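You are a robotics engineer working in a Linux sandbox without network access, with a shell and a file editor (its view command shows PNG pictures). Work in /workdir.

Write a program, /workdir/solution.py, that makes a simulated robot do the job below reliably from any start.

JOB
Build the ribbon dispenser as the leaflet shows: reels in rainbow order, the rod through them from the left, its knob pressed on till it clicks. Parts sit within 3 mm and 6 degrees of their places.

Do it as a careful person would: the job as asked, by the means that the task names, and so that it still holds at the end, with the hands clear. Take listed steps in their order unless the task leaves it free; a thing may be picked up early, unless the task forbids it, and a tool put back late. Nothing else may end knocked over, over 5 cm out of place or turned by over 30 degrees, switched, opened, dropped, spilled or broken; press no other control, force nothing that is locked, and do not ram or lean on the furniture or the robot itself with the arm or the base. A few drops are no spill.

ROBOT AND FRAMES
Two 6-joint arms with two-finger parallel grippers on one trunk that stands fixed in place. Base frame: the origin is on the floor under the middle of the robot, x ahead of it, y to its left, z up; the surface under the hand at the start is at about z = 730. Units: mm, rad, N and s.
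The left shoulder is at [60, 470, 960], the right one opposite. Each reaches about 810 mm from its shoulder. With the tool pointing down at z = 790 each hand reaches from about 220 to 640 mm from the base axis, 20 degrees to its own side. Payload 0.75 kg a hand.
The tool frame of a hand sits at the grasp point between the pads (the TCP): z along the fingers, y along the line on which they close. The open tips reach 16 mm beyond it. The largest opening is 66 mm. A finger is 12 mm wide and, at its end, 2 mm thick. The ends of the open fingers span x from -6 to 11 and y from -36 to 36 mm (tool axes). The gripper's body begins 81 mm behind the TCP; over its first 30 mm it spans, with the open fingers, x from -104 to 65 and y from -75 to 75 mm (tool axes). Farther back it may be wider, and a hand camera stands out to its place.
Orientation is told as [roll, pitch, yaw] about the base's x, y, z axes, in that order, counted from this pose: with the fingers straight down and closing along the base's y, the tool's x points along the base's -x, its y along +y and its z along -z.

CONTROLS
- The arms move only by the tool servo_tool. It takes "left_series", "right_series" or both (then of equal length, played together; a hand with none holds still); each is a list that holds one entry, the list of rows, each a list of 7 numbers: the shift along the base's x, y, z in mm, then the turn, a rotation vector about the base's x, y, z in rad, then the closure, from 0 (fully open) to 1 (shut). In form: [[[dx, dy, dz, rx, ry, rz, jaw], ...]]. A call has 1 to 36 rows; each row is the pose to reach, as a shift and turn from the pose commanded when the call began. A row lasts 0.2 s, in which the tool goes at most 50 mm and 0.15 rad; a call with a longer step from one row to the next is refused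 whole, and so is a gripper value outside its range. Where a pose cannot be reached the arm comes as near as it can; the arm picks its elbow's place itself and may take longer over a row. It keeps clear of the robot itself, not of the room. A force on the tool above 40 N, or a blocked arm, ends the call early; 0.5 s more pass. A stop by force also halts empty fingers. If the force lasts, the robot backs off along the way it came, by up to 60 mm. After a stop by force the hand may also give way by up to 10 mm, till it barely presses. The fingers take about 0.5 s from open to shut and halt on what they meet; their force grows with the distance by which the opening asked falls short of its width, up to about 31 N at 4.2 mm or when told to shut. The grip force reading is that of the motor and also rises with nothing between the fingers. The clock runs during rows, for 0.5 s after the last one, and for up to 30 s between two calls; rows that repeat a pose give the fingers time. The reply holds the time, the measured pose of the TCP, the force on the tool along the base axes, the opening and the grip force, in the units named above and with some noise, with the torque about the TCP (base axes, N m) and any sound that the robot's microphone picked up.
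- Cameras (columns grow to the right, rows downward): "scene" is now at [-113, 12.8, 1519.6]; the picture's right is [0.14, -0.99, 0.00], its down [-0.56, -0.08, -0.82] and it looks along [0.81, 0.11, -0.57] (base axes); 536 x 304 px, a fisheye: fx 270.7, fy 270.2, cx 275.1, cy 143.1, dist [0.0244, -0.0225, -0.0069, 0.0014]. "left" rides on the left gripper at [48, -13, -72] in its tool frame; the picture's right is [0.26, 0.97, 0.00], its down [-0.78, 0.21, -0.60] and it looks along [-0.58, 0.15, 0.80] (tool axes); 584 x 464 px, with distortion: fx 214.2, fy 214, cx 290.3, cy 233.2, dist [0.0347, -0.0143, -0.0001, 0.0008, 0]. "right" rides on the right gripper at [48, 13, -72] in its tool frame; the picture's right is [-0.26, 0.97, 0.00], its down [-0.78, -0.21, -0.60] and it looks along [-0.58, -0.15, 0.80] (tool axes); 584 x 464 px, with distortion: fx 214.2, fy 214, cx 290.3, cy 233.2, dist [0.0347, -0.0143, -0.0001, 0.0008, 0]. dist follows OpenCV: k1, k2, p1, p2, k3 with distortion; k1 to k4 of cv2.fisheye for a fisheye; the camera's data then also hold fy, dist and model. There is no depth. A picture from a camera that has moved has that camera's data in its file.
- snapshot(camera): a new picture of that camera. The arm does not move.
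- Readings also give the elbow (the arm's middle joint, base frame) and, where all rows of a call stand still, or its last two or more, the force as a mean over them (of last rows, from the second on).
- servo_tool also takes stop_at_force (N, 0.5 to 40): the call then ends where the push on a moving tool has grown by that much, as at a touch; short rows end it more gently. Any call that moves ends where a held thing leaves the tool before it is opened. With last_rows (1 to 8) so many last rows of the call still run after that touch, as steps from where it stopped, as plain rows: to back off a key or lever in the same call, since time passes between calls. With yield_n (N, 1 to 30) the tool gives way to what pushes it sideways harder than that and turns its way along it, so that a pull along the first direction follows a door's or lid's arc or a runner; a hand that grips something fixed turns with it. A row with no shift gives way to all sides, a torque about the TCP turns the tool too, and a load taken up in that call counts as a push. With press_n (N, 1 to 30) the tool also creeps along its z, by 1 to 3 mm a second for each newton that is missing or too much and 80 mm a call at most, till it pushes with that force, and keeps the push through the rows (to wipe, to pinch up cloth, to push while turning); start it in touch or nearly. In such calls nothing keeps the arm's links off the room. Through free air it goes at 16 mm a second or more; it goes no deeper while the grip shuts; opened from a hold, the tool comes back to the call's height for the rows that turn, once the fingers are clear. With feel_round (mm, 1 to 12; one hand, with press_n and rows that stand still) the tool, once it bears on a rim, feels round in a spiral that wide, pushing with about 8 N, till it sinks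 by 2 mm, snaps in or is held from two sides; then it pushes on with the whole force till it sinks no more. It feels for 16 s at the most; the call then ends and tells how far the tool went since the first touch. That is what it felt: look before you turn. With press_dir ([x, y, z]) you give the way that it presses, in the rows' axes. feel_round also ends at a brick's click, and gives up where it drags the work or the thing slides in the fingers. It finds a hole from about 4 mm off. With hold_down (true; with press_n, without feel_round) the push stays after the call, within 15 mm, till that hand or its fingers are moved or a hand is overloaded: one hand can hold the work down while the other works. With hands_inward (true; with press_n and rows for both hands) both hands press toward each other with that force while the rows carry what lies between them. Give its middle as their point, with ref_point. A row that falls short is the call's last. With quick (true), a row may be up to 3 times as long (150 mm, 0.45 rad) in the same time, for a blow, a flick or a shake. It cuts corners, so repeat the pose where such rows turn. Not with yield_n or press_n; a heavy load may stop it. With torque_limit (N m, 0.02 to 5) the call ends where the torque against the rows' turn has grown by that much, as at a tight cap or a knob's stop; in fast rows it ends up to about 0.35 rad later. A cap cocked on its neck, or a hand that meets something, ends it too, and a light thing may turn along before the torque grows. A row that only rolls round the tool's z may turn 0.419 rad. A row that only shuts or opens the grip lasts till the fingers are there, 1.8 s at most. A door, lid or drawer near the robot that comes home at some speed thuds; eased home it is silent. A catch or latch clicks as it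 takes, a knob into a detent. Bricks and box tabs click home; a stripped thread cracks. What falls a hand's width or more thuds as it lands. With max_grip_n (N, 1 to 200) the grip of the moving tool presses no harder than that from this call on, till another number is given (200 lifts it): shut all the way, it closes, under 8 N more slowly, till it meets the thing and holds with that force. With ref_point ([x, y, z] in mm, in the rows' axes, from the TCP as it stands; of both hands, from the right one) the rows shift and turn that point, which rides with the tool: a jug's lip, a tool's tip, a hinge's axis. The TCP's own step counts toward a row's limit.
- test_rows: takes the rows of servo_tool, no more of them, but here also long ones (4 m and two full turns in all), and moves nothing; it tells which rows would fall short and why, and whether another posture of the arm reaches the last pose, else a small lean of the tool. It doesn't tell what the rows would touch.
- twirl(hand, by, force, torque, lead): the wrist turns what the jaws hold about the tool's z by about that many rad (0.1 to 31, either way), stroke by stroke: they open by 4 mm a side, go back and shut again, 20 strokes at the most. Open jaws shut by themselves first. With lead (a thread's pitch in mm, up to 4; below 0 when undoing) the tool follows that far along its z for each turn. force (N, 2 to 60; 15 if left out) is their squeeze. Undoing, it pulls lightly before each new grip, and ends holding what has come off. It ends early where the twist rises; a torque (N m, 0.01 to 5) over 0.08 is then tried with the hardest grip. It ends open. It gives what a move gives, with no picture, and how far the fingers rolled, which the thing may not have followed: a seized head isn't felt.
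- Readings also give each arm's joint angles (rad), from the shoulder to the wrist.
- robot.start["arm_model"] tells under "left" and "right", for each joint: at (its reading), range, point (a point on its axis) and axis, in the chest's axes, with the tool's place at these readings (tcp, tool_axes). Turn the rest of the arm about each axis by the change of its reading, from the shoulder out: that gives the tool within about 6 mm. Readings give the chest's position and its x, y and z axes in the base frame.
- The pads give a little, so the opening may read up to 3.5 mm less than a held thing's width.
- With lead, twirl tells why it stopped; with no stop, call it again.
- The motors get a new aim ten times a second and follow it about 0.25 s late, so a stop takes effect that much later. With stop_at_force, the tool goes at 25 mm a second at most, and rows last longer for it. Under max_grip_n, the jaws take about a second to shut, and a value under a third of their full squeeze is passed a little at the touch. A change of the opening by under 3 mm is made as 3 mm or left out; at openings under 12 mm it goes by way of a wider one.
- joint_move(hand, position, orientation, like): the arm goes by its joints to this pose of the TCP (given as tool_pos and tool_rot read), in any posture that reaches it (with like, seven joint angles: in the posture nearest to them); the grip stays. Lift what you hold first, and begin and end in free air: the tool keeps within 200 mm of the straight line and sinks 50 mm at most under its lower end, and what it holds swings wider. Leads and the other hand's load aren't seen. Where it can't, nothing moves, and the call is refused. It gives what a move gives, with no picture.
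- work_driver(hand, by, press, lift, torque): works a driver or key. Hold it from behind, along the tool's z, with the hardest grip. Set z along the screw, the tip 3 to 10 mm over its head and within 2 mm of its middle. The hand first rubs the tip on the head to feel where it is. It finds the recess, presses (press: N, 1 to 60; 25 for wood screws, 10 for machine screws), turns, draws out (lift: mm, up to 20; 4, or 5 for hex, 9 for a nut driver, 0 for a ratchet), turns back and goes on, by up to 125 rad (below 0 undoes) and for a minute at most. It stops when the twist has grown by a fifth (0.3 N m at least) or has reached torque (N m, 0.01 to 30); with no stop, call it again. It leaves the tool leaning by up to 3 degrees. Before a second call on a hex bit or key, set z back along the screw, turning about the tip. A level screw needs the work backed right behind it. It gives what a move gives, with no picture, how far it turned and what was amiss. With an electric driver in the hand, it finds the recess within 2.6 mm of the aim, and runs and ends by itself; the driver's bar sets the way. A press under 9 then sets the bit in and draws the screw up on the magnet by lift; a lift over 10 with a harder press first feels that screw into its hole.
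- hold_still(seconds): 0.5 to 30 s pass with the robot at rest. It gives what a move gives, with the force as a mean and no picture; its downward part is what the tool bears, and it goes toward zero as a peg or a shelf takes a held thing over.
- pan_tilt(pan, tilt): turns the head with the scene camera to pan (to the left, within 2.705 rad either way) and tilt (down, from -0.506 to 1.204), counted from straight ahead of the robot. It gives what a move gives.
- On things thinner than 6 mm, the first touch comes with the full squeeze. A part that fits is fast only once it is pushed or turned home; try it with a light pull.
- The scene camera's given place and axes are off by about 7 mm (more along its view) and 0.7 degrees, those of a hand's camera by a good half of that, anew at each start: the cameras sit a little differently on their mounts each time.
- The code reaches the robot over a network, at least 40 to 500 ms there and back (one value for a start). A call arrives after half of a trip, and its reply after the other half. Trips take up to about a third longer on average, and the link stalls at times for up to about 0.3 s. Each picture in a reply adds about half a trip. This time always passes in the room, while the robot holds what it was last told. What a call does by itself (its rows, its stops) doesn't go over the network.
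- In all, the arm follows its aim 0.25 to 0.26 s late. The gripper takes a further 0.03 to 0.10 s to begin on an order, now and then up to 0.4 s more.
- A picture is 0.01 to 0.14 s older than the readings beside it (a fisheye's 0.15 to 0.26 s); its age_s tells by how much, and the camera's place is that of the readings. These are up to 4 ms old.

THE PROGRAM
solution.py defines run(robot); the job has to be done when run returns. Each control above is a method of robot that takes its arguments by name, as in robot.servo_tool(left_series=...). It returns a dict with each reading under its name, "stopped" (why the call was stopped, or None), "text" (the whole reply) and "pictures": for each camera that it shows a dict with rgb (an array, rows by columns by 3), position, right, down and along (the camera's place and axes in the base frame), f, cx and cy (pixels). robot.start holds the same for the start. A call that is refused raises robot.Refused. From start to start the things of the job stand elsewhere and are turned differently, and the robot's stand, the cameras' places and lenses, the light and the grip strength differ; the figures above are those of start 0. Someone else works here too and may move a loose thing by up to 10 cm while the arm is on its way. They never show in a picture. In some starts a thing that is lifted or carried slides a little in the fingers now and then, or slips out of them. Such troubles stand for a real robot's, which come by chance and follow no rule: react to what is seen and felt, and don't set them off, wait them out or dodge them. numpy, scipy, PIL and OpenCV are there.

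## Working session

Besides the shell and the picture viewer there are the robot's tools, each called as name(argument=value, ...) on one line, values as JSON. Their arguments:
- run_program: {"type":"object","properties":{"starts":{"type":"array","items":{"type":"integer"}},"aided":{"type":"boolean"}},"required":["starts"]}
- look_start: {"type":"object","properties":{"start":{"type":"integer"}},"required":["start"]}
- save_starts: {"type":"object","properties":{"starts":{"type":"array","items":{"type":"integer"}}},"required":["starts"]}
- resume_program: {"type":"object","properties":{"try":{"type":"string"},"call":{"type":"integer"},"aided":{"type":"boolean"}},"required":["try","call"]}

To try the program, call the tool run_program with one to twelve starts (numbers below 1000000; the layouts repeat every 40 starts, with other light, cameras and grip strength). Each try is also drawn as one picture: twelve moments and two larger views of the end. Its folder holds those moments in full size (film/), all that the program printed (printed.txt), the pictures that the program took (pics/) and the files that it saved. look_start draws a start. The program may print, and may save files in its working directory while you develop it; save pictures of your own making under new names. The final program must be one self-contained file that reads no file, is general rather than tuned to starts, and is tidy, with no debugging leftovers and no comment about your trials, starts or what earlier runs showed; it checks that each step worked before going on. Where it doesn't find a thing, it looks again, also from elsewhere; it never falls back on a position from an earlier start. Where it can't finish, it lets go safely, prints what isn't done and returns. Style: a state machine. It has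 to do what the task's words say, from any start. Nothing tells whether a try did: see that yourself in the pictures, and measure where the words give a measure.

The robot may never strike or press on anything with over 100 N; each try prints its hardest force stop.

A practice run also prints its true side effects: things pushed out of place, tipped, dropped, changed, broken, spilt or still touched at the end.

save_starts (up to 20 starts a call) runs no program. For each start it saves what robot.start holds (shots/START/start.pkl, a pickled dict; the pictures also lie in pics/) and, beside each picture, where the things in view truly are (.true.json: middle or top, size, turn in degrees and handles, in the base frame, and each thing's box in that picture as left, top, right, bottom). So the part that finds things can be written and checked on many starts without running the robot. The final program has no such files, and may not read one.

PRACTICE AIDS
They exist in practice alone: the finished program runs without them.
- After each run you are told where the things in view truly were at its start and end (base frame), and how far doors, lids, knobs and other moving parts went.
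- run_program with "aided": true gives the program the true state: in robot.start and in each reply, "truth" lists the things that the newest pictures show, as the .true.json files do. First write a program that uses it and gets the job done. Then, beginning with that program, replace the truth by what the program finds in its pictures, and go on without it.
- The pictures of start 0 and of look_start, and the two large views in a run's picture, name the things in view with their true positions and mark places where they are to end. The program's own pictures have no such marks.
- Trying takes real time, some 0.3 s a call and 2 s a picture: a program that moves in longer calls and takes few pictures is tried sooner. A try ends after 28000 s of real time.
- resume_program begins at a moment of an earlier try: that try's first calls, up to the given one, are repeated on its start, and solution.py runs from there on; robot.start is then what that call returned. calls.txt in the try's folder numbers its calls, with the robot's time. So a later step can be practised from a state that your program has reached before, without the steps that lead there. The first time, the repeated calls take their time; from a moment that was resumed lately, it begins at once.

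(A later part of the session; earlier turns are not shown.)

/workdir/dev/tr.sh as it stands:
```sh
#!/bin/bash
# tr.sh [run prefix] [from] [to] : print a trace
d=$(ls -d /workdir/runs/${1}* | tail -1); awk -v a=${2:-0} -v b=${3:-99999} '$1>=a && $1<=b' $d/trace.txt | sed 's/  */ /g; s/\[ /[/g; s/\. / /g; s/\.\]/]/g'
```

```bash
cd /workdir; cat src/d_search.py; cat dev/mk.sh; cat dev/tq.sh; ls runs | tail -30; ls dev
```

```text
# ---------------------------------------------------------------- searching

POOR_SHARE, FAIR_SHARE, SURE_SHARE = 0.3, 0.45, 0.52
GOOD_COLOUR = 0.45
LEAST_MATCH, FAIR_MATCH, SURE_MATCH = 0.64, 0.8, 0.93
BOARD_SLIDE = spread((8, 8, 0), (0, 0, 1))


def softened(view, sigma):
    """A copy of the view with a blurred picture."""
    result = copy.copy(view)
    result.rgb = cv2.GaussianBlur(view.rgb, (0, 0), sigma)
    return result


def correlation(a, b, valid):
    count = valid.sum(-1, keepdims=True) + 1e-9
    a, b = ((v - (v * valid).sum(-1, keepdims=True) / count) * valid for v in (a, b))
    return (a * b).sum(-1) / np.sqrt((a * a).sum(-1) * (b * b).sum(-1) + 1e-9)


def match_board(view, camera, bodies, shifts, yaws, grain):
    """Slides the kit's pattern of colour and light over the picture; gives the best camera pose and its match."""
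    eye = camera[:3, 3]
    ground = np.array(list(itertools.product(np.arange(MAT[0] - 30, MAT[1] + 31, grain),
                                             np.arange(MAT[2] - 30, MAT[3] + 31, grain), [-6.0])))
    rays = unit(ground - eye)
    distance, which, colour, _ = cast(eye, rays, bodies)
    points = np.where(which[:, None] < 0, ground, eye + rays * np.nan_to_num(distance, posinf=0)[:, None])
    mat, table = (colour == COLOURS["mat"]).all(1), which < 0
    chroma = np.minimum(np.linalg.norm(tint(colour), axis=1), 0.8) * ~table
    soft = softened(view, 0.4 * grain * view.f / np.linalg.norm(eye))
    results = []
    for yaw, group in itertools.product(yaws, np.array_split(shifts, len(shifts) // 200 + 1)):
        soft.pose = turned_about(camera, eye, yaw * Z)
        spots, depth = soft.project(points - group[:, None])
        seen = soft.sample(spots)
        valid = soft.shows(spots, depth) & (seen.max(2) > 45)
        hues, ground_seen = tint(seen), (valid & mat)[..., None]
        hues -= (hues * ground_seen).sum(1, keepdims=True) / (ground_seen.sum(1, keepdims=True) + 1e-9)
        scores = (0.75 * correlation(np.minimum(np.linalg.norm(hues, axis=2), 0.6), chroma, valid & ~table)
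                  + 0.25 * correlation(np.log(seen.mean(2) + 8), table, valid & (mat | table)))
        scores *= np.minimum(valid.mean(1) / 0.4, 1)
        results.append((scores.max(), shifted(soft.pose, group[scores.argmax()])))
    return max(results, key=lambda result: result[0])[::-1]


def lattice(half_x, half_y, step):
    return np.array(list(itertools.product(np.arange(-half_x, half_x + 0.1, step),
                                           np.arange(-half_y, half_y + 0.1, step), [0.0])))


def find_board(view, bodies):
    """The board's rough pose in the robot's frame from a head picture, and how well it matches."""
    camera = shifted(view.given, -np.array([450, 0, TABLE_HEIGHT + 6]))
    camera, _ = match_board(view, camera, bodies, lattice(180, 288, 18), [0], 16)
    camera, match = match_board(view, camera, bodies, lattice(18, 18, 6), np.radians([-8, -4, 0, 4, 8]), 10)
    return view.given @ inverse(camera), match


def image_doubt(view, camera, covariance):
    """How many pixels the kit may lie from where it is expected."""
    shift, angle = np.sqrt(np.trace(covariance[:3, :3])), np.sqrt(np.trace(covariance[3:, 3:]))
    return view.f * (shift / max(camera[2, 3], 80) + angle)


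def locate(view, bodies, prior, covariance):
    """Finds the view's pose, from ever wider starts while the match is in doubt; tells whether it is found."""
    draws, fits = np.random.default_rng(0), [(0, 0, prior, covariance)]

    def best():
        return max(fits, key=lambda fit: fit[0])

    def search_round(centre):
        for attempt in range(10):
            change = draws.normal(size=6) * np.r_[5, 5, 3, 0.012 + 0.4 * np.sqrt(np.diag(covariance)[3:])] * (attempt > 0)
            change[:3] -= np.cross(change[3:], -centre[2, 3] * Z)
            wide = 3 * (covariance + BOARD_SLIDE) + spread(2, 0.8)
            fits.append((*fit_camera(view, bodies, prior, wide, (16, 11, 7, 4, 2), nudged(centre, change)),
                         view.pose, view.covariance))
            if best()[1] > SURE_MATCH:
                break

    doubt = image_doubt(view, prior, covariance)
    if doubt < 6:
        score, match = fit_camera(view, bodies, prior, 3 * covariance + spread(0.8, 0.25), (6, 3, 2))
        fits.append((1.12 * score, match, view.pose, view.covariance))
    if doubt < 15 and best()[1] < SURE_MATCH:
        search_round(prior)
    if best()[1] < FAIR_MATCH:
        centre = match_board(view, prior, bodies, lattice(48, 48, 8), np.radians([-6, -3, 0, 3, 6]), 12)[0]
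        search_round(match_board(view, centre, bodies, lattice(6, 6, 3), np.radians([-1.5, 0, 1.5]), 7)[0])
    _, match, view.pose, view.covariance = best()
    return match > LEAST_MATCH


def balance(view, bodies):
    """Notes the mat's tint and light in a located view; colours are judged against them."""
    spots, depth = view.project(GRID[::3, :3] + [6, 6, 0])
    spots = spots[view.shows(spots, depth)]
    mat = (cast(view.pose[:3, 3], view.rays(spots), bodies)[2] == COLOURS["mat"]).all(1)
    seen = view.sample(spots[mat]) if mat.sum() > 10 else np.full((1, 3), 100.0)
    view.neutral, view.light = np.median(tint(seen), 0), np.median(seen.mean(1))


def resembles(view, seen, colours):
    """Which of the seen colours may be those of the model."""
    hues, wanted = tint(seen) - view.neutral, tint(np.asarray(colours, float))
    size, light = np.linalg.norm(wanted, axis=-1), seen.mean(1) / view.light
    coloured = ((hues * unit(wanted)).sum(1) > 0.35 * size) & ((unit(hues) * unit(wanted)).sum(1) > 0.88) & (light > 0.25)
    return np.where(size > 0.15, coloured, (light > 1.3) & (np.linalg.norm(hues, axis=1) < 0.25))


def face_colours(view, shape, frame, bodies):
    """The seen and the modelled colours on the visible faces of a shape."""
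    spots, depth = view.project(carry(frame, shape.corners))
    low, high = np.clip(spots.min(0), -450, 450), np.clip(spots.max(0), -450, 450)
    spots = np.array(list(itertools.product(*np.linspace(low, high, 36).T)))
    spots = spots[view.shows(spots, np.full(len(spots), depth.max()))]
    _, which, colours, normals = cast(view.pose[:3, 3], view.rays(spots), [(shape, frame)] + bodies)
    shaded_white = (colours == COLOURS["white"]).all(1) & (normals[:, 2] < 0.5)
    keep = (which == 0) & (colours.max(1, initial=0) > 125) & ~shaded_white
    return (view.sample(spots[keep]) if keep.any() else np.empty((0, 3))), colours[keep]


def evidence_map(view, bodies, colour, height, step):
    """A plan of the table at a height: +1 where an unknown thing has the colour, -1 where it has not, 0 if hidden."""
    xs, ys = np.arange(MAT[0] - 25, MAT[1] + 90, step), np.arange(MAT[2] - 50, MAT[3] + 40, step)
    points = np.stack([*np.meshgrid(xs, ys, indexing="ij"), np.full((len(xs), len(ys)), height)], -1)
    spots, depth = view.project(points)
    valid = view.shows(spots, depth) & (depth < 420)
    _, which, expected, _ = cast(view.pose[:3, 3], view.rays(spots[valid]), bodies)
    bare = (expected == COLOURS["mat"]).all(1) | ((which < 0) & (colour != "white"))
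    alike = resembles(view, softened(view, 0.7).sample(spots)[valid], COLOURS[colour])
    evidence = np.zeros(valid.shape, np.float32)
    evidence[valid] = bare * np.where(alike, 1.0, -1.0)
    return evidence, points[0, 0]


def sightings(view, bodies, shape, colour, rests, step=2.5):
    """Likely poses of a thing lying somewhere in view, each with a score for how well its colour fills its outline."""
    eye, results = view.pose[:3, 3], []
    height = 8.0
    evidence, corner = evidence_map(view, bodies, colour, height, step)
    blobs = cv2.morphologyEx((evidence > 0).astype(np.uint8), cv2.MORPH_OPEN, np.ones((3, 3), np.uint8))
    _, _, stats, centres = cv2.connectedComponentsWithStats(blobs)
    evidence = cv2.copyMakeBorder(evidence, 100, 100, 100, 100, cv2.BORDER_CONSTANT)
    for blob in np.argsort(-stats[1:, cv2.CC_STAT_AREA])[:3] + 1:
        row, column = np.round(centres[blob, ::-1]).astype(int)
        spot = corner + step * np.array([row, column, 0])
        window = evidence[row + 20:row + 181, column + 20:column + 181]
        for rest, yaw in itertools.product(rests, np.radians(np.arange(0, 360, 7.5))):
            frame = pose(rotation=turn(yaw * Z)) @ rest
            middle = carry(frame, shape.corners).mean(0)
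            frame = shifted(frame, (eye + (spot - eye) * (eye[2] - middle[2]) / (eye[2] - height) - middle) * [1, 1, 0])
            stencil = np.zeros((121, 121), np.uint8)
            for piece in shape.pieces:
                rays = carry(frame, piece.corners) - eye
                flat = (eye + rays * (height - eye[2]) / rays[:, 2:] - spot)[:, 1::-1] / step + 60
                cv2.fillConvexPoly(stencil, cv2.convexHull(np.round(8 * flat).astype(np.int32)), 1, shift=3)
            rim = cv2.dilate(stencil, np.ones((7, 7), np.uint8)) - stencil
            scores = (cv2.matchTemplate(window, stencil.astype(np.float32), cv2.TM_CCORR)
                      - cv2.matchTemplate(np.maximum(window, 0), rim.astype(np.float32), cv2.TM_CCORR))
            _, score, _, (x, y) = cv2.minMaxLoc(scores)
            if score > 0.05 * stencil.sum():
                results.append((score, shifted(frame, step * np.array([y - 20, x - 20, 0]))))
    least = 0.5 * max((score for score, _ in results), default=0)
    return [result for result in results if result[0] > least]
#!/bin/bash
# mk.sh [checkpoint glob] [hook file] : dev build;   mk.sh final : clean build
cd /workdir; cat src/[a-y]_*.py > dev/prog.py; python3 -m py_compile dev/prog.py || exit 1
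if [ "$1" = final ]; then cp dev/prog.py solution.py; exit; fi
{ echo "import sys; sys.path.insert(0,'/workdir/dev'); import harness; from prog import *; import prog as P; hook=None"; [ -n "$2" ] && cat dev/$2; echo "def run(robot): harness.run(robot,'$1' or None,hook)"; } > solution.py
#!/bin/bash
# compact trace: of a run of fits at one call only the best is shown
/workdir/dev/tr.sh $1 $2 $3 | grep -v -e colour -e ' plan ' | sed 's/ sd \[.*//' | awk '{ if ($3=="fit") { k=$1" "$4; if (k!=pk) { if (best!="") print best" x"n; best=""; bs=-1; n=0; pk=k } n++; if ($5+0>bs) {bs=$5+0; best=$0} } else { if (best!="") print best" x"n; best=""; pk=""; print } } END { if (best!="") print best" x"n }' | cut -d' ' -f2- | sed -e 's/^\([0-9]*\) [0-9]* /\1 /' | cut -c1-130
029_start5
029_start6
030_start10
031_start10
032_start27
033_start10
034_start10
034_start12
034_start13
034_start18
034_start20
034_start23
034_start25
034_start27
034_start30
034_start34
034_start38
034_start8
035_start13
035_start14
035_start16
035_start17
035_start18
035_start19
035_start20
035_start21
035_start22
035_start25
035_start34
035_start38
__pycache__
arm.pkl
base0.py
crop.py
e1.py
ed.py
em.py
ex2.py
ex3.py
ex4.py
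fing.pkl
fing.py
fr.py
harness.py
k1.py
k10.py
k11.py
k12.py
k13.py
k2.py
k3.py
k4.py
k5.py
k6.py
k7.py
k8.py
k9.py
kin0.py
lg.py
lib.py
loc0.py
loc5.pkl
loc5b.pkl
mk.sh
mont.py
o0.txt
o1.txt
ov.py
prog.py
refine.py
sm.py
so.py
so2.py
sweep.py
t1.py
t10.py
t11.py
t12.py
t13.py
t14.py
t15.py
t16.py
t17.py
t18.py
t19.py
t2.py
t20.py
t21.py
t22.py
t23.py
t24.py
t25.py
t26.py
t26_0.pkl
t26_0.txt
t26_1.pkl
t26_1.txt
t27.py
t28.py
t3.py
t30.py
t31.py
t32.py
t33.py
t34.py
t35.py
t36.py
t37.py
t38.py
t39.py
t4.py
t40.py
t41.py
t42.py
t43.py
t44.py
t5.py
t6.py
t7.py
t8.py
t9.py
tq.sh
tr.sh
trace.txt
u.py
```

```bash
cd /workdir; ls runs/035_start34 | head -30; dev/tq.sh 035_start34 50 74 | head -90; cat dev/lg.py; cat dev/ov.py | head -40
```

```text
calls.txt
ck
film
film.png
fits.pkl
log.pkl
pics
printed.txt
prog.py.txt
solution.py
stiff.txt
trace.txt
views
50 move l 9 at [-22.2 -78.9 97.5] err [0.7 -1.2 0.6 -0.3 -0.2 0.3] F [4 -7 -2]
50 STATE check cheek
51 cam 1.02 0/1 [0.3 0.1 0.2 0 0 -0 ] s0 0.7s
51 fit CHEEK 97 0.62 [-0.1 0.4 -0.3 -0.1 0.3 0.3] x1
51 inspect cheek True [-0.1 0.4 -0.3]
51 STATE choose cheek
51 STATE prepare cheek
51 STATE take cheek
53 move l 41 at [78 309.7 97.6] err [0.4 -0.3 -0.4 -0 0 0.1] F [0 0 2]
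54 cam 1.12 0/1 [0.3 -0.1 0.1 -0.1 0 0 ] s0 0.3s
54 fit CHEEK 66 0.57 [1.5 0.2 -0.1 -0.1 -0 -0.2] x4
54 spot cheek True 1 [75.3 310.2 41.2] [0 1 -0]
54 fit CHEEK 66 0.57 [0.2 0.1 -0 -0.1 -0 -0.2] x1
55 move l 7 at [78.6 309.7 47.8] err [0.9 -0.5 -0.2 0.1 0.1 0 ] F [0 0 2]
56 cam 0.97 0/1 [0.3 0.2 0.3 0 0.1 0 ] s0 0.1s
56 fit CHEEK 97 0.63 [-0.2 -0.1 0.1 0 0.2 0.1] x1
57 jaw l 0 9.0
58 cam 0.98 0/1 [0.2 0.2 0.2 -0 0.1 0 ] s0 0.1s
58 fit CHEEK 56 0.53 [-0.2 0.7 0.1 1.1 0.3 -0 ] x1
59 move l 7 at [78.4 309.7 82.5] err [-0.3 -0.1 -0.4 0 0.1 0.1] F [0 0 -3]
59 STATE review_grip cheek
60 cam 1.07 0/1 [0.1 -0.2 0 -0 0 -0 ] s0 0.1s
60 fit CHEEK 56 0.52 [-0 -0 0.1 0 -0 -0 ] x37
60 STATE seat_cheek cheek
61 move l 16 at [2.9 76.9 81.9] err [-0.6 0.2 -0.4 0 0.2 0.5] F [-4 4 1]
62 cam 0.96 0/1 [0.4 0 0.5 -0 0.1 0 ] s1 0.1s
62 fit BASE 258 0.57 [0 0.2 0 0 -0.1 -0.1] x1
62 fit CHEEK 56 0.55 [0 -0.1 0 0.1 0.1 -0.1] x5
63 move l 13 at [2.3 74 70.9] err [1 0.2 -0.7 0.1 -0.1 -0.3] F [1 0 1]
64 cam 1.05 0/1 [0.3 -0 0 0 0.1 0 ] s0 0.1s
64 fit CHEEK 66 0.59 [-0.1 0 -0.1 -0.1 -0.1 -0 ] x5
65 move l 1 at [1.7 73.4 69.9] err [0.5 -0.5 0.9 -0.2 -0.1 0.1] F [2 -3 0]
66 press l err [-0.4 -0.3 -0.3 0.1 0.1 0.1] want [0 0 -3] F [-4 4 4]
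67 cam 0.88 0/11 [0.6 0.1 0.2 0 0.2 0 ] s0 2.4s
67 fit CHEEK 67 0.55 [0.2 -0.1 -0 -0 0.3 0.1] x5
67 STATE release cheek
69 jaw l 26 25.2
70 move l 9 at [5.1 81.6 101.3] err [0.3 1.1 -0.9 0.3 0.1 -0.1] F [0 -1 -3]
70 STATE check cheek
71 cam 0.98 0/1 [-0.9 1.7 0.1 -0 -0.1 -0.1] s5 0.1s
71 fit CHEEK 18 0.17 [0.2 -0.9 0.1 0.3 0.4 -1.1] x1
71 PRINT the cheek is not seen to sit as it should
71 inspect cheek False [0 0 0]
71 PRINT the cheek has to be done again
71 STATE recover cheek
73 jaw l 39.8 40.0
74 move l 8 at [5.2 82.9 142 ] err [0.2 0.2 0.1 0.2 -0 0.2] F [1 0 -3]
74 STATE find cheek
import sys,glob,pickle,numpy as np
L=pickle.load(open(glob.glob('/workdir/runs/'+sys.argv[1]+'/log.pkl')[0],'rb'))
for n,name,k,r in L:
    if int(sys.argv[2])<=n<=int(sys.argv[3]) and 'left_force' in r: print(n,name[:5],*[f"{h[0]} {r[h+'_tool_pos']} F{r[h+'_force']} w{r[h+'_gripper_width']}" for h in('left','right')],r['stopped'] or '')
# ov.py run out scale cols half  n[:x,y,z] ...   crops of logged views with the last fit of each drawn
from lib import *
sys.path.insert(0,'/workdir/dev'); import prog
run=sorted(glob.glob(f'/workdir/runs/{sys.argv[1]}*'))[-1]; s=float(sys.argv[3]); cols=int(sys.argv[4]); half=int(sys.argv[5]); ims=[]
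F=pickle.load(open(run+'/fits.pkl','rb'))
def B(b): return [(eval(n),f) for n,f in b]
for a in sys.argv[6:]:
    raw=a.endswith('r'); a=a.rstrip('r'); n=int(a.split(':')[0]); v,b,prior,cov=pickle.load(open(f'{run}/views/{n:03d}.pkl','rb')); v.rgb=v.rgb.astype(np.float32)
    fs=[f for f in F if any(x[0]==n for x in f[2])]; sets=[]; c=None
    if fs:
        f=max(fs,key=lambda f:f[6][2]); _,bb,car=[x for x in f[2] if x[0]==n][0]; fr=car@f[6][0]; c=fr[:3,3]; b=[(f[1],fr)]+bb
        sets=[edge_traces(v,[0],B(b),2,2.0),edge_traces(v,[1,2],B(b),2,3.0)]
    else: sets=[edge_traces(v,[0,1],B(b),2),grid_traces(v,B(b),2)]
    if ':' in a: c=[float(x) for x in a.split(':')[1].split(',')]
    im=overlay(v,[] if raw else sets,around(v,c,half) if half and c is not None else None,s,.75); cv2.putText(im,str(n),(3,14),0,.5,(0,255,255)); ims.append(im)
show(sys.argv[2],tile(ims,cols))
```

```bash
cd /workdir; cat dev/harness.py; cat dev/sm.py
```

```text
"""dev wrapper: logs calls, traces fits, checkpoints"""
import sys, os, pickle, time, shutil, traceback, glob, copy
import numpy as np
import prog as P
np.set_printoptions(precision=1,suppress=True,linewidth=200)
D=np.array([1,1,1,57.3,57.3,57.3])
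class Link:
    def __init__(s,robot,n=0): s.r=robot; s.start=robot.start; s.Refused=robot.Refused; s.n=n; s.log=[]; s.t=0
    def __getattr__(s,name):
        if name.startswith('__'): raise AttributeError
        def f(**k):
            r=getattr(s.r,name)(**k); s.n+=1; s.t=r.get('t',s.t)
            s.log.append((s.n,name,k,{a:b for a,b in r.items() if a!='pictures'}))
            if r.get('stopped'): say('STOPPED',r['stopped'])
            snd=[l for l in r['text'].split('\n') if 'sound' in l or 'heard' in l or 'click' in l or 'thud' in l]
            if snd: say('SOUND',snd)
            return r
        return f
    def __reduce__(s): return (int,())
L=None; TR=open('trace.txt','w'); FITS=[]
def say(*a): print('%3d %4.0f'%(L.n,L.t),*a,file=TR,flush=True)
P.say=say
def wrap(cls,name,after):
    f=getattr(cls,name)
    def g(*a,**k):
        r=f(*a,**k); after(r,*a,**k); return r
    setattr(cls,name,g)
def small(v):
    v=copy.copy(v); v.rgb=v.rgb.astype(np.uint8); v.arm=v.arm and v.arm.name; v.fingers=None; return v
def names(bodies):
    N={id(getattr(P,n)):n for n in('BOARD','BASE','CHEEK','ROD','KNOB','RAIL')}; N.update({id(s):'REELS["%s"]'%c for c,s in P.REELS.items()}); N.update({id(s):'FINGERS[%d]'%c for c,s in P.FINGERS.items()})
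    return [(N.get(id(s)),f.copy()) for s,f in bodies]
def install():
    fc=P.fit_camera; last=[]
    def fit_camera(view,*a,**k): r=fc(view,*a,**k); last.append((r,view.pose)); return r
    P.fit_camera=fit_camera
    loc=P.locate
    def locate(view,bodies,prior,cov):
        t=time.time(); last.clear(); ok=loc(view,bodies,prior,cov); view.n=L.n
        i=[p is view.pose for _,p in last]; i=i.index(True) if True in i else 0; d=P.difference(view.pose,prior)
        say('  cam' if ok and i==0 else '  CAM locate'+(' ok' if ok else ' FAILED'),'%.2f'%last[i][0][1],'%d/%d'%(i,len(last)),d*D,'s%.0f'%(d@np.linalg.solve(cov+6*view.covariance+P.spread(.7,.3),d)),'%.1fs'%(time.time()-t))
        os.makedirs('views',exist_ok=True); pickle.dump((small(view),names(bodies),prior,cov),open('views/%03d.pkl'%L.n,'wb')); return ok
    P.locate=locate
    wrap(P.Aim,'go',lambda r,a,*f: say('    aim short %.1f beside %.1f'%r,'trim',a.trim*D))
    fb=P.fit_body
    def fit_body(shape,sights,prior,cov,reaches,start=None):
        r=fb(shape,sights,prior,cov,reaches,start); nm=names([(shape,prior)])[0][0]
        say('    fit',nm,'%.0f %.2f'%r[2:],P.difference(r[0],prior)*D,'sd',np.sqrt(np.diag(r[1]))*D)
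        FITS.append((L.n,nm,[(getattr(v,'n',0),names(b),c) for v,b,c in sights],prior,cov,reaches,r)); return r
    P.fit_body=fit_body
    wrap(P.Bench,'coloured',lambda r,*a: say('      colour %.2f'%r))
    wrap(P.Arm,'follow',lambda r,a,path,*x,**k: say('  move',a.name[0],len(path),'at',a.tool()[:3,3],'err',P.difference(a.tool(),a.tool(path[-1]))*D,'F',np.array(L.log[-1][3][a.name+'_force']).round().astype(int)))
    wrap(P.Arm,'press',lambda r,a,pt,*st: say('  press',a.name[0],'err',P.difference(a.tool()@(a.held.grip if a.held else np.eye(4)),st[-1][0]@(a.held.grip if a.held else np.eye(4)))*D,'want',st[-1][1],'F',np.array(L.log[-1][3][a.name+'_force']).round().astype(int)))
    def stiff(r,a,*x,**k):
        r=L.log[-1][3]
        if not a.in_step: return
        T=a.commanded_pose(a.angles); J=np.array([P.difference(a.commanded_pose(a.angles+1e-5*e),T)/1e-5 for e in np.eye(6)]).T; J[:3]/=1000
        open('stiff.txt','a').write(' '.join(map(str,np.r_[(a.command-a.angles-a.friction.lead(a.linkage.forward(a.angles)[1],np.zeros(6)))*1000,J.T@np.r_[r[a.name+'_force'],r[a.name+'_ft_torque']]]))+'\n')
    wrap(P.Arm,'press',stiff); wrap(P.Arm,'follow',stiff)
    wrap(P.Arm,'set_opening',lambda r,a,o: say('  jaw',a.name[0],o,a.width))
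    wrap(P.Job,'seen_in_place',lambda r,j,t,v: say('inspect',t.part.name,r,P.difference(t.part.pose,j.bench.base@t.place)[:3]))
    wrap(P.Bench,'spot',lambda r,b,p,v,*a: say('spot',p.name,r,len(v),r and p.middle(),r and p.pose[:3,1]))
    dr=P.drive
    def drive(c):
        try: dr(c)
        finally:
            if len(c)==2 and any(abs(a.force[1])>4 for a in c): say('force',max(abs(a.force[1]) for a in c),[a.tool()[:3,3] for a in c])
    P.drive=drive
    pc=P.plan_carry
    def plan_carry(*a,**k):
        t=time.time(); p=pc(*a,**k)
        if p.arm: say('plan',p.arm.name,'%.1f'%p.cost,'take',np.round((p.start@p.grasp.pose)[:3,2]*10),'cam',np.round((p.start@p.grasp.pose)[:3,0]*10),'leave',np.round((p.end@p.grasp.pose)[:3,2]*10),'cam',np.round((p.end@p.grasp.pose)[:3,0]*10),p.end[:3,3],'tcp',p.grasp.pose[:3,3],'%.1fs'%(time.time()-t))
        return p
    P.plan_carry=plan_carry
    st=P.Job.step
    def step(job,state):
        say('STATE',state.__name__,getattr(job.part,'name',''))
        os.makedirs('ck',exist_ok=True); pickle.dump((job,state.__name__,L.n),open('ck/%03d_%s.pkl'%(L.n,state.__name__),'wb'))
        return st(job,state)
    P.Job.step=step
    def pr(*a): say('PRINT',*a); print(*a)
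    P.print=pr
    P.Shape.__reduce__=lambda s:(shape_named,(names([(s,np.eye(4))])[0][0],))
    P.Kind.__reduce__=lambda s:(shape_named,([n for n in dir(P) if getattr(P,n) is s][0],))
def shape_named(n): return eval(n,vars(P))
class U(pickle.Unpickler):
    def find_class(s,m,n):
        try: return super().find_class(m,n)
        except AttributeError: return dict
def run(robot,resume=None,hook=None):
    global L
    L=Link(robot); install(); shutil.copy(P.__file__,'prog.py.txt'); t=time.time()
    try:
        if resume:
            job,state,L.n=U(open(glob.glob('/workdir/runs/'+resume)[0],'rb')).load()
            new=job.leaflet()
            for a,b in zip(job.tasks,new):
                b.done=a.done
                if job.task is a: job.task=b
            job.tasks=new
            if not hasattr(job,'inspected'): job.inspected=True
            job.robot=job.bench.robot=L
            for a in job.bench.arms: a.robot=L; a.__dict__.setdefault('heard','')
            job.__dict__.setdefault('homes',{})
            state=getattr(job,state,None)
        else: job=P.Job(L); state=None
        if hook: state=hook(job,state) or state
        P.MOST_SETBACKS=int(getattr(job,'most',P.MOST_SETBACKS))
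        job.run(state)
    finally:
        say('END real %.0f s'%(time.time()-t)); pickle.dump(L.log,open('log.pkl','wb')); pickle.dump(FITS,open('fits.pkl','wb'))
# sm.py runprefix : short summary of each try
import sys,glob,re
for d in sorted(glob.glob('/workdir/runs/'+sys.argv[1]+'*')):
    T=open(d+'/trace.txt').read().split('\n'); out=[]; st=None; n=0; aims=0; force=None
    for l in T:
        w=l.split()
        if len(w)<3: continue
        if w[2]=='STATE':
            if st in('push_rod','set_knob','fit_rail'): out.append(f'{st}:{aims}')
            if st=='press_knob': out.append(f'F{force}')
            st=w[3]; aims=0
            if st in('set_down','recover','find','withdraw','turn_head'): out.append(f'[{w[0]} {st} {" ".join(w[4:])}]')
        elif w[2]=='aim': aims+=1
        elif w[2]=='force': force=w[3]
        elif w[2] in('PRINT','STOPPED'): out.append(f'<{w[0]} '+' '.join(w[3:])[:70]+'>')
        elif w[2]=='SOUND': out.append(f'({w[0]} '+' '.join(w[3:])[:40]+')')
        elif w[2]=='CAM' and 'FAILED' in l and 'locate' in l: out.append(f'!{w[0]}')
        elif w[2]=='END': out.append(f'real {w[4]}')
    print(d.split('/')[-1],*out)
```

```bash
cd /workdir/dev; export OMP_NUM_THREADS=1 OPENBLAS_NUM_THREADS=1; python3 lg.py 035_start34 64 74; python3 ov.py 035_start34 out 1 3 0 64r 67r 71r; ls ../runs/035_start34/film; grep -n "" ../runs/035_start34/calls.txt | sed -n 64,74p | cut -c1-200
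```

```text
65 servo l [450.6, 125.5, 806.1] F[1.9, -2.7, -0.4] w9.0 r [329.8, -409.9, 989.9] F[3.7, 1.2, 0.9] w66.1 
66 servo l [452.6, 127.6, 789.2] F[-4.5, 3.6, 4.5] w9.0 r [329.8, -409.9, 989.9] F[3.2, 0.3, 0.1] w66.1 
68 servo l [452.7, 127.4, 789.7] F[-3.3, 1.9, -1.1] w9.0 r [329.8, -409.9, 989.9] F[3.1, 2.1, 0.3] w66.1 
69 servo l [454.9, 131.3, 789.5] F[1.4, -0.3, 2.9] w25.2 r [329.8, -410.0, 989.9] F[3.3, -0.5, 0.5] w66.1 
70 servo l [454.3, 131.9, 839.1] F[0.4, -1.0, -3.2] w25.8 r [329.8, -410.0, 989.9] F[3.3, 0.5, 0.9] w66.1 
72 servo l [454.3, 132.3, 839.1] F[-2.5, 1.5, -0.9] w25.8 r [329.8, -410.0, 989.9] F[2.9, 0.9, 1.2] w66.1 
73 servo l [454.4, 132.5, 839.4] F[-3.0, 2.4, -1.4] w40.0 r [329.8, -410.0, 989.9] F[3.2, 1.1, 0.5] w66.1 
74 servo l [453.9, 133.3, 878.9] F[0.7, 0.3, -3.0] w40.0 r [329.8, -410.0, 989.9] F[3.2, 0.7, 0.1] w66.1 
00_0s.png
01_68s.png
02_150s.png
03_280s.png
04_460s.png
05_746s.png
06_1106s.png
07_1368s.png
08_1713s.png
09_2240s.png
10_2774s.png
11_3287s.png
64:64 206.1 s snapshot
65:65 208.0 s servo_tool
66:66 213.9 s servo_tool
67:67 214.3 s snapshot
68:68 218.4 s servo_tool
69:69 219.9 s servo_tool
70:70 222.7 s servo_tool
71:71 223.1 s snapshot
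72:72 225.3 s servo_tool
73:73 226.8 s servo_tool
74:74 229.5 s servo_tool
```

View /workdir/v/out.png

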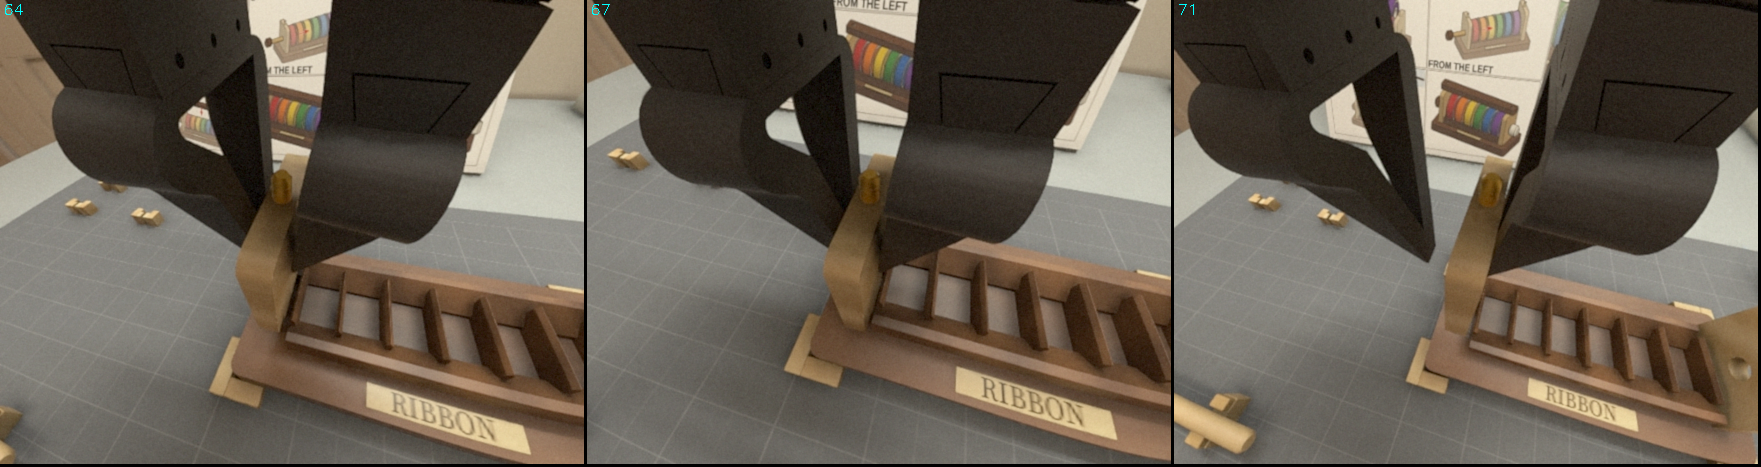

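```bash
cd /workdir/dev; export OMP_NUM_THREADS=1 OPENBLAS_NUM_THREADS=1; cat t35.py; ls ../runs/035_start34/views | tr '\n' ' '; python3 ov.py 035_start34 out 2.5 2 130 67:0,76,50r 71:0,76,90r; cp ../v/out.png ../v/o1.png;  python3 ov.py 035_start34 out 1 3 0 76r 78r 80r 2>&1 | tail -1
```

```text
from lib import *
sys.path.insert(0,'/workdir/dev'); import prog
def load(run,n):
    run=sorted(glob.glob(f'/workdir/runs/{run}*'))[-1]
    v,b,prior,cov=pickle.load(open(f'{run}/views/{n:03d}.pkl','rb')); v.rgb=v.rgb.astype(np.float32)
    v2=View.__new__(View); v2.__dict__.update(v.__dict__); b=[(eval(n),f) for n,f in b]; balance(v2,b); return v2,b
if __name__=='__main__':
  ims=[]
  for run,n in (('034_start25',323),('034_start25',332),('034_start20',417),('034_start13',337)):
    try: v,b=load(run,n)
    except Exception as e: print(e); continue
    b=[x for x in b if x[0] is not RAIL]
    ev,c=evidence_map(v,b,'walnut',8.0,2.5)
    ims.append(np.repeat(cv2.resize((ev[::-1,::-1]+1)*127,None,fx=2,fy=2,interpolation=0)[...,None],3,2))
    s=sightings(v,b,RAIL,'walnut',RAIL_KIND.rests)[:6]
    print(run,n,v.neutral,v.light,[(round(f,2),fr[:2,3].round()) for f,fr in s])
    if n==323:
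        for p in ((-150,40,10),(-150,0,10),(-150,-20,10),(-150,-110,10)):
            px=v.sample(v.project(np.array([p],float))[0]); h=tint(px)-v.neutral; w=tint(np.array(COLOURS['walnut'],float)); print(px,h,w,(h@unit(w))/np.linalg.norm(w),unit(h)@unit(w))
  show('a',tile(ims,2))
005.pkl 007.pkl 009.pkl 011.pkl 013.pkl 015.pkl 019.pkl 021.pkl 023.pkl 025.pkl 027.pkl 029.pkl 032.pkl 034.pkl 036.pkl 038.pkl 041.pkl 043.pkl 047.pkl 051.pkl 054.pkl 056.pkl 058.pkl 060.pkl 062.pkl 064.pkl 067.pkl 071.pkl 076.pkl 078.pkl 083.pkl 088.pkl 091.pkl 093.pkl 095.pkl 097.pkl 099.pkl 101.pkl 103.pkl 108.pkl 113.pkl 115.pkl 117.pkl 119.pkl 122.pkl 124.pkl 126.pkl 129.pkl 131.pkl 133.pkl 135.pkl 137.pkl 140.pkl 142.pkl 145.pkl 147.pkl 150.pkl 152.pkl 155.pkl 157.pkl 160.pkl 164.pkl 166.pkl 169.pkl 172.pkl 174.pkl 179.pkl 184.pkl 189.pkl 193.pkl 195.pkl 198.pkl 201.pkl 209.pkl 211.pkl 216.pkl 221.pkl 224.pkl 226.pkl 228.pkl 230.pkl 232.pkl 234.pkl 236.pkl 238.pkl 241.pkl 243.pkl 245.pkl 247.pkl 250.pkl 252.pkl 254.pkl 257.pkl 261.pkl 264.pkl 266.pkl 271.pkl 276.pkl 278.pkl 281.pkl 285.pkl 288.pkl 291.pkl 294.pkl 297.pkl 301.pkl 305.pkl 307.pkl 310.pkl 313.pkl 315.pkl 320.pkl 325.pkl 330.pkl 334.pkl 336.pkl 339.pkl 342.pkl 345.pkl 347.pkl 350.pkl 355.pkl 359.pkl 361.pkl 364.pkl 366.pkl 369.pkl 373.pkl 375.pkl 378.pkl 381.pkl 389.pkl 391.pkl 396.pkl 401.pkl 404.pkl 406.pkl 408.pkl 411.pkl 413.pkl 415.pkl 417.pkl 420.pkl 422.pkl 424.pkl 426.pkl 429.pkl 431.pkl 433.pkl 435.pkl 438.pkl 440.pkl 442.pkl 445.pkl 449.pkl 452.pkl 454.pkl 459.pkl 464.pkl 466.pkl 469.pkl 473.pkl 476.pkl 479.pkl 482.pkl 484.pkl 486.pkl 488.pkl 490.pkl 492.pkl 494.pkl 499.pkl 504.pkl 506.pkl 508.pkl 510.pkl 513.pkl 515.pkl 517.pkl 519.pkl 521.pkl 523.pkl 525.pkl 527.pkl 529.pkl 532.pkl 536.pkl 538.pkl 540.pkl 542.pkl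 546.pkl 554.pkl 556.pkl 561.pkl 566.pkl 569.pkl 571.pkl 573.pkl 575.pkl 577.pkl 579.pkl 581.pkl 583.pkl 586.pkl 588.pkl 590.pkl 592.pkl 595.pkl 597.pkl 599.pkl 601.pkl 605.pkl 608.pkl 610.pkl 615.pkl 620.pkl 622.pkl 625.pkl 629.pkl 632.pkl 635.pkl 638.pkl 641.pkl 645.pkl 649.pkl 651.pkl 654.pkl 657.pkl 659.pkl 664.pkl 669.pkl 674.pkl 678.pkl 680.pkl 683.pkl 687.pkl 690.pkl 692.pkl 695.pkl 700.pkl 704.pkl 706.pkl 709.pkl 712.pkl 715.pkl 719.pkl 721.pkl 724.pkl 727.pkl FileNotFoundError: [Errno 2] No such file or directory: '/workdir/runs/035_start34/views/080.pkl'
```

View /workdir/v/o1.png

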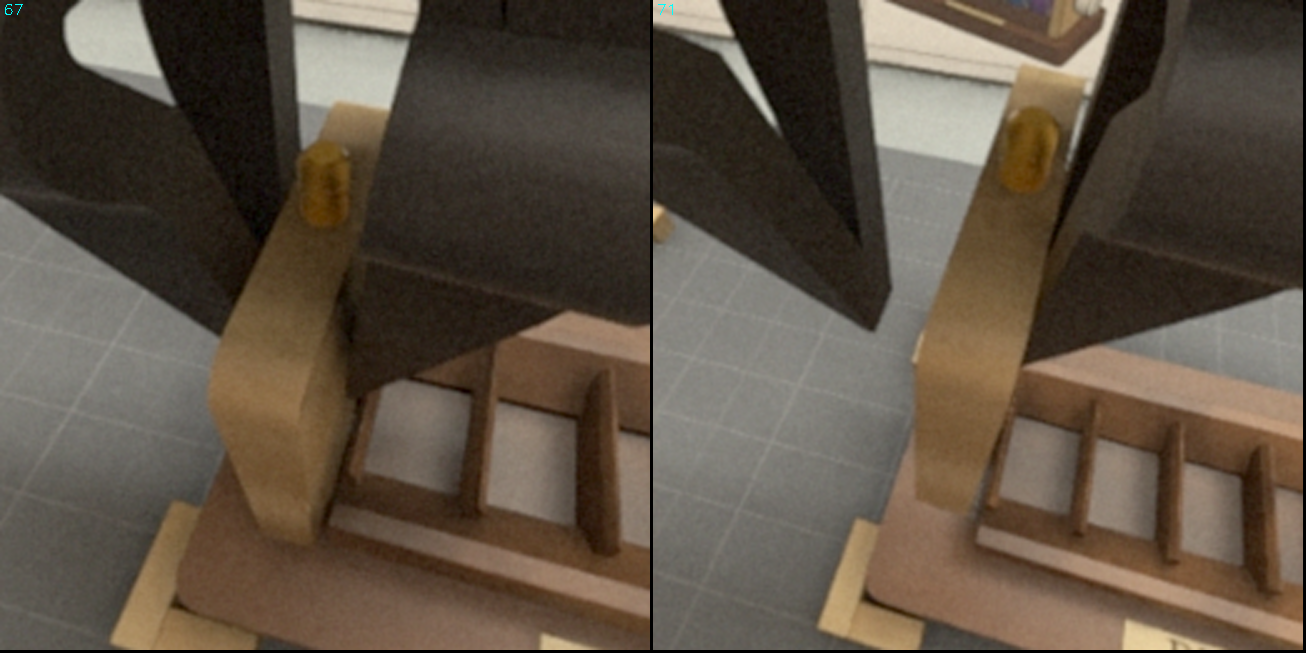

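```bash
cd /workdir/dev; export OMP_NUM_THREADS=1 OPENBLAS_NUM_THREADS=1; ./tq.sh 035_start14 30 80 | head -70; python3 lg.py 035_start14 40 56 | cut -c1-80; ls ../runs/035_start14/views | head -30 | tr '\n' ' '
```

```text
30 cam 1.17 0/1 [0.2 -1 -0.2 0 -0 0 ] s1 0.3s
30 fit BASE 1746 0.66 [0 0.1 0.1 0 0 0 ] x1
30 fit RAIL 1079 0.69 [0.6 1.7 -0 -0.1 -0.6 -1.3] x22
30 spot tie rail True 12 [-93.8 -74.8 5 ] [0 1 -0]
30 STATE choose 
30 STATE prepare cheek
30 STATE take cheek
31 move l 12 at [76.8 231.5 96.5] err [-0.8 1.5 -1.5 0.1 0 0.2] F [0 0 2]
32 cam 1.26 0/1 [0.4 -0.6 -0.2 -0 0.1 0 ] s1 0.4s
32 fit CHEEK 80 0.65 [3.2 -0.3 -0.1 -0.4 0.1 0.1] x4
32 spot cheek True 1 [75.3 230.1 41.3] [-0 1 -0]
32 fit CHEEK 80 0.65 [0.2 -0.2 -0 -0.3 0.1 0.1] x1
33 move l 7 at [77.5 231.3 46 ] err [-0.4 1.2 -2 0.5 0.2 -0.2] F [-1 0 2]
34 move l 1 at [77.4 230 50.3] err [-0.5 -0.2 2.3 -0.1 -0.1 -0.2] F [6 -2 -2]
35 move l 1 at [78.2 229.6 48.8] err [0.3 -0.6 0.8 -0.1 -0.2 0.2] F [-4 2 0]
36 cam 1.06 0/1 [-0.2 -0.3 -0.4 0.1 0 0.1] s0 0.3s
36 fit CHEEK 91 0.63 [-0.1 0.2 0.1 0.3 0.1 -0.1] x1
37 jaw l 0 9.0
38 cam 1.06 0/1 [0.2 -0.4 -0.2 0.1 -0.1 0.1] s0 0.3s
38 fit CHEEK 63 0.53 [0.3 0.5 0.1 1 -0.1 0.1] x1
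39 move l 7 at [77.9 231.1 83.8] err [-0.5 0.1 0.9 0.1 -0 0 ] F [2 -1 -2]
39 STATE review_grip cheek
40 cam 1.21 0/1 [0.2 -0.3 -0.5 -0 0 0 ] s0 0.4s
40 fit CHEEK 69 0.55 [-0 0 -0 -0 -0 -0] x5
40 STATE set_down cheek
41 move l 21 at [-161.9 1.1 70.4] err [-0.3 0.8 -2.2 0.2 0 -0.1] F [0 1 2]
42 cam 1.00 0/1 [0 0.4 0.8 0.1 0.1 -0 ] s1 0.7s
42 fit CHEEK 73 0.55 [-0.1 0 -0 -0.1 -0.1 -0.1] x5
43 move l 3 at [-161.8 1.4 49.7] err [-0.2 1 -1.9 0.5 -0 -0.1] F [0 1 1]
44 move l 1 at [-161.5 0.9 50.7] err [0 0.5 -0.8 0.3 -0.1 -0.1] F [2 -2 -3]
45 cam 0.99 0/1 [-0.1 0 0.1 0 0.1 -0 ] s0 0.7s
45 fit CHEEK 74 0.58 [-0 0 -0 -0 -0 -0] x5
46 press l err [-1.2 1.5 -0.4 0.3 0.1 -0.2] want [-0 -0 -1] F [-2 4 7]
46 STATE release cheek
48 jaw l 26 26.0
49 move l 9 at [-161.9 -0.3 99.8] err [0.4 -2.1 2.2 -0.4 -0.3 -0.1] F [1 -3 -2]
49 STATE check cheek
50 cam 0.91 0/11 [-0.1 0.2 0.2 -0 0 -0.1] s0 2.1s
50 fit CHEEK 9 0.08 [-0.2 -0.2 -0.2 0.5 -0.1 -0.1] x1
50 PRINT the cheek is not where it was set down
50 STATE recover cheek
52 jaw l 40.0 39.9
53 move l 8 at [-162.2 1.6 140 ] err [-0.1 0.3 0.7 -0 -0.2 0.1] F [0 -1 -3]
53 STATE find cheek
54 move l 6 at [-220 -19.7 112.1] err [1.5 -0 -0.2 0.1 0 0.2] F [-2 4 0]
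55 cam 1.06 0/1 [0.1 0.6 0 0 0 -0 ] s0 0.1s
55 fit CHEEK 39 0.29 [-3.9 2.8 -0.1 0.4 -0.1 -4.2] x38
55 spot cheek True 1 [-174.8 -75 41.4] [-1 0.2 -0 ]
57 move l 48 at [-115.6 419 255.8] err [1.2 -0.1 0.6 -0 0.1 -0.4] F [4 -1 0]
59 move r 38 at [-215.3 -61.3 100.9] err [1.3 1.4 1.9 0.4 -0.3 -0.1] F [-2 -2 0]
60 cam 0.84 0/11 [-0.3 -0.2 0.6 0.1 0 0.1] s0 3.3s
61 move r 17 at [-196 -112.1 100.7] err [1.8 -0.1 1.7 0.2 -0.2 0.2] F [1 1 2]
62 cam 0.89 0/11 [-0 0.2 0.6 0.1 0.1 0 ] s0 1.9s
64 move r 30 at [-175.5 -30.2 98.3] err [-1.4 1.2 -0.7 0.3 -0.1 -0.1] F [-1 -2 1]
65 cam 0.97 0/1 [0.8 0.5 1.7 0.3 -0.1 -0.1] s3 0.2s
65 fit CHEEK 48 0.08 [-0.2 1.6 -0.3 0.5 3.6 4 ] x39
65 spot cheek False 4 False False
66 move r 23 at [-204.3 -45.8 112.4] err [0.3 -1.1 0.1 -0.3 -0 -0.2] F [-1 -2 0]
67 cam 0.92 0/11 [-0.5 -0.2 -0.5 -0.1 0.1 -0 ] s1 5.6s
67 fit CHEEK 8 0.05 [-3.1 -0 -0.8 -0.7 -1.9 -0.6] x2
67 spot cheek False 1 False False
69 move r 40 at [-120.1 -408.7 253.1] err [0.8 -0.3 0.1 0.1 0.2 -0.2] F [4 1 0]
71 move l 36 at [-203.6 44.9 112.5] err [0.2 -0.7 0.2 -0.1 -0.2 0 ] F [-2 3 0]
72 cam 1.11 0/1 [0.2 0.1 0.3 -0 0.1 0 ] s0 0.2s
72 fit CHEEK 47 0.41 [0.4 1.3 -0 -0.3 0.5 1.9] x38
72 spot cheek True 1 [-233.1 -52.2 41.3] [-0.2 1 -0 ]
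73 SOUND ['heard: thud']
73 PRINT a pose was out of reach
73 STATE recover cheek
74 STATE find cheek
41 servo l [281.1, -9.8, 811.4] F[-0.1, 1.0, 1.6] w9.0 r [329.6, -410.6, 990.0] 
43 servo l [281.4, -9.9, 790.0] F[-0.2, 1.0, 1.2] w9.0 r [329.6, -410.6, 990.0] 
44 servo l [281.7, -10.2, 790.9] F[2.3, -2.4, -3.2] w9.0 r [329.6, -410.6, 990.0
46 servo l [281.6, -9.9, 787.6] F[-1.5, 4.3, 6.8] w9.0 r [329.6, -410.6, 990.0] 
47 servo l [281.7, -10.0, 787.8] F[1.4, -3.2, 1.7] w9.0 r [329.6, -410.6, 990.0]
48 servo l [281.5, -10.0, 787.8] F[0.5, -0.2, -1.0] w26.0 r [329.6, -410.6, 990.
49 servo l [280.8, -11.3, 840.6] F[0.8, -2.9, -2.2] w26.0 r [329.6, -410.6, 990.
51 servo l [281.4, -10.8, 840.1] F[1.5, -3.2, -0.7] w26.0 r [329.6, -410.7, 990.
52 servo l [281.3, -10.8, 840.1] F[1.2, -0.3, -2.0] w39.9 r [329.6, -410.7, 990.
53 servo l [280.1, -9.1, 881.7] F[0.5, -1.3, -3.4] w39.9 r [329.6, -410.7, 990.0
54 servo l [221.9, -32.7, 854.7] F[-2.0, 4.5, 0.1] w65.9 r [329.6, -410.7, 990.0
56 servo l [355.9, 343.1, 990.8] F[3.5, -1.8, -0.6] w65.9 r [329.6, -410.7, 990.
005.pkl 007.pkl 009.pkl 011.pkl 013.pkl 015.pkl 019.pkl 021.pkl 023.pkl 025.pkl 027.pkl 030.pkl 032.pkl 036.pkl 038.pkl 040.pkl 042.pkl 045.pkl 050.pkl 055.pkl 060.pkl 062.pkl 065.pkl 067.pkl 072.pkl 080.pkl 085.pkl 087.pkl 089.pkl 094.pkl 
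```

```bash
cd /workdir/dev; export OMP_NUM_THREADS=1 OPENBLAS_NUM_THREADS=1; python3 ov.py 035_start14 out 0.9 3 0 45r 50r 55r 60r 67r 72r
```

```text
(no output)
```

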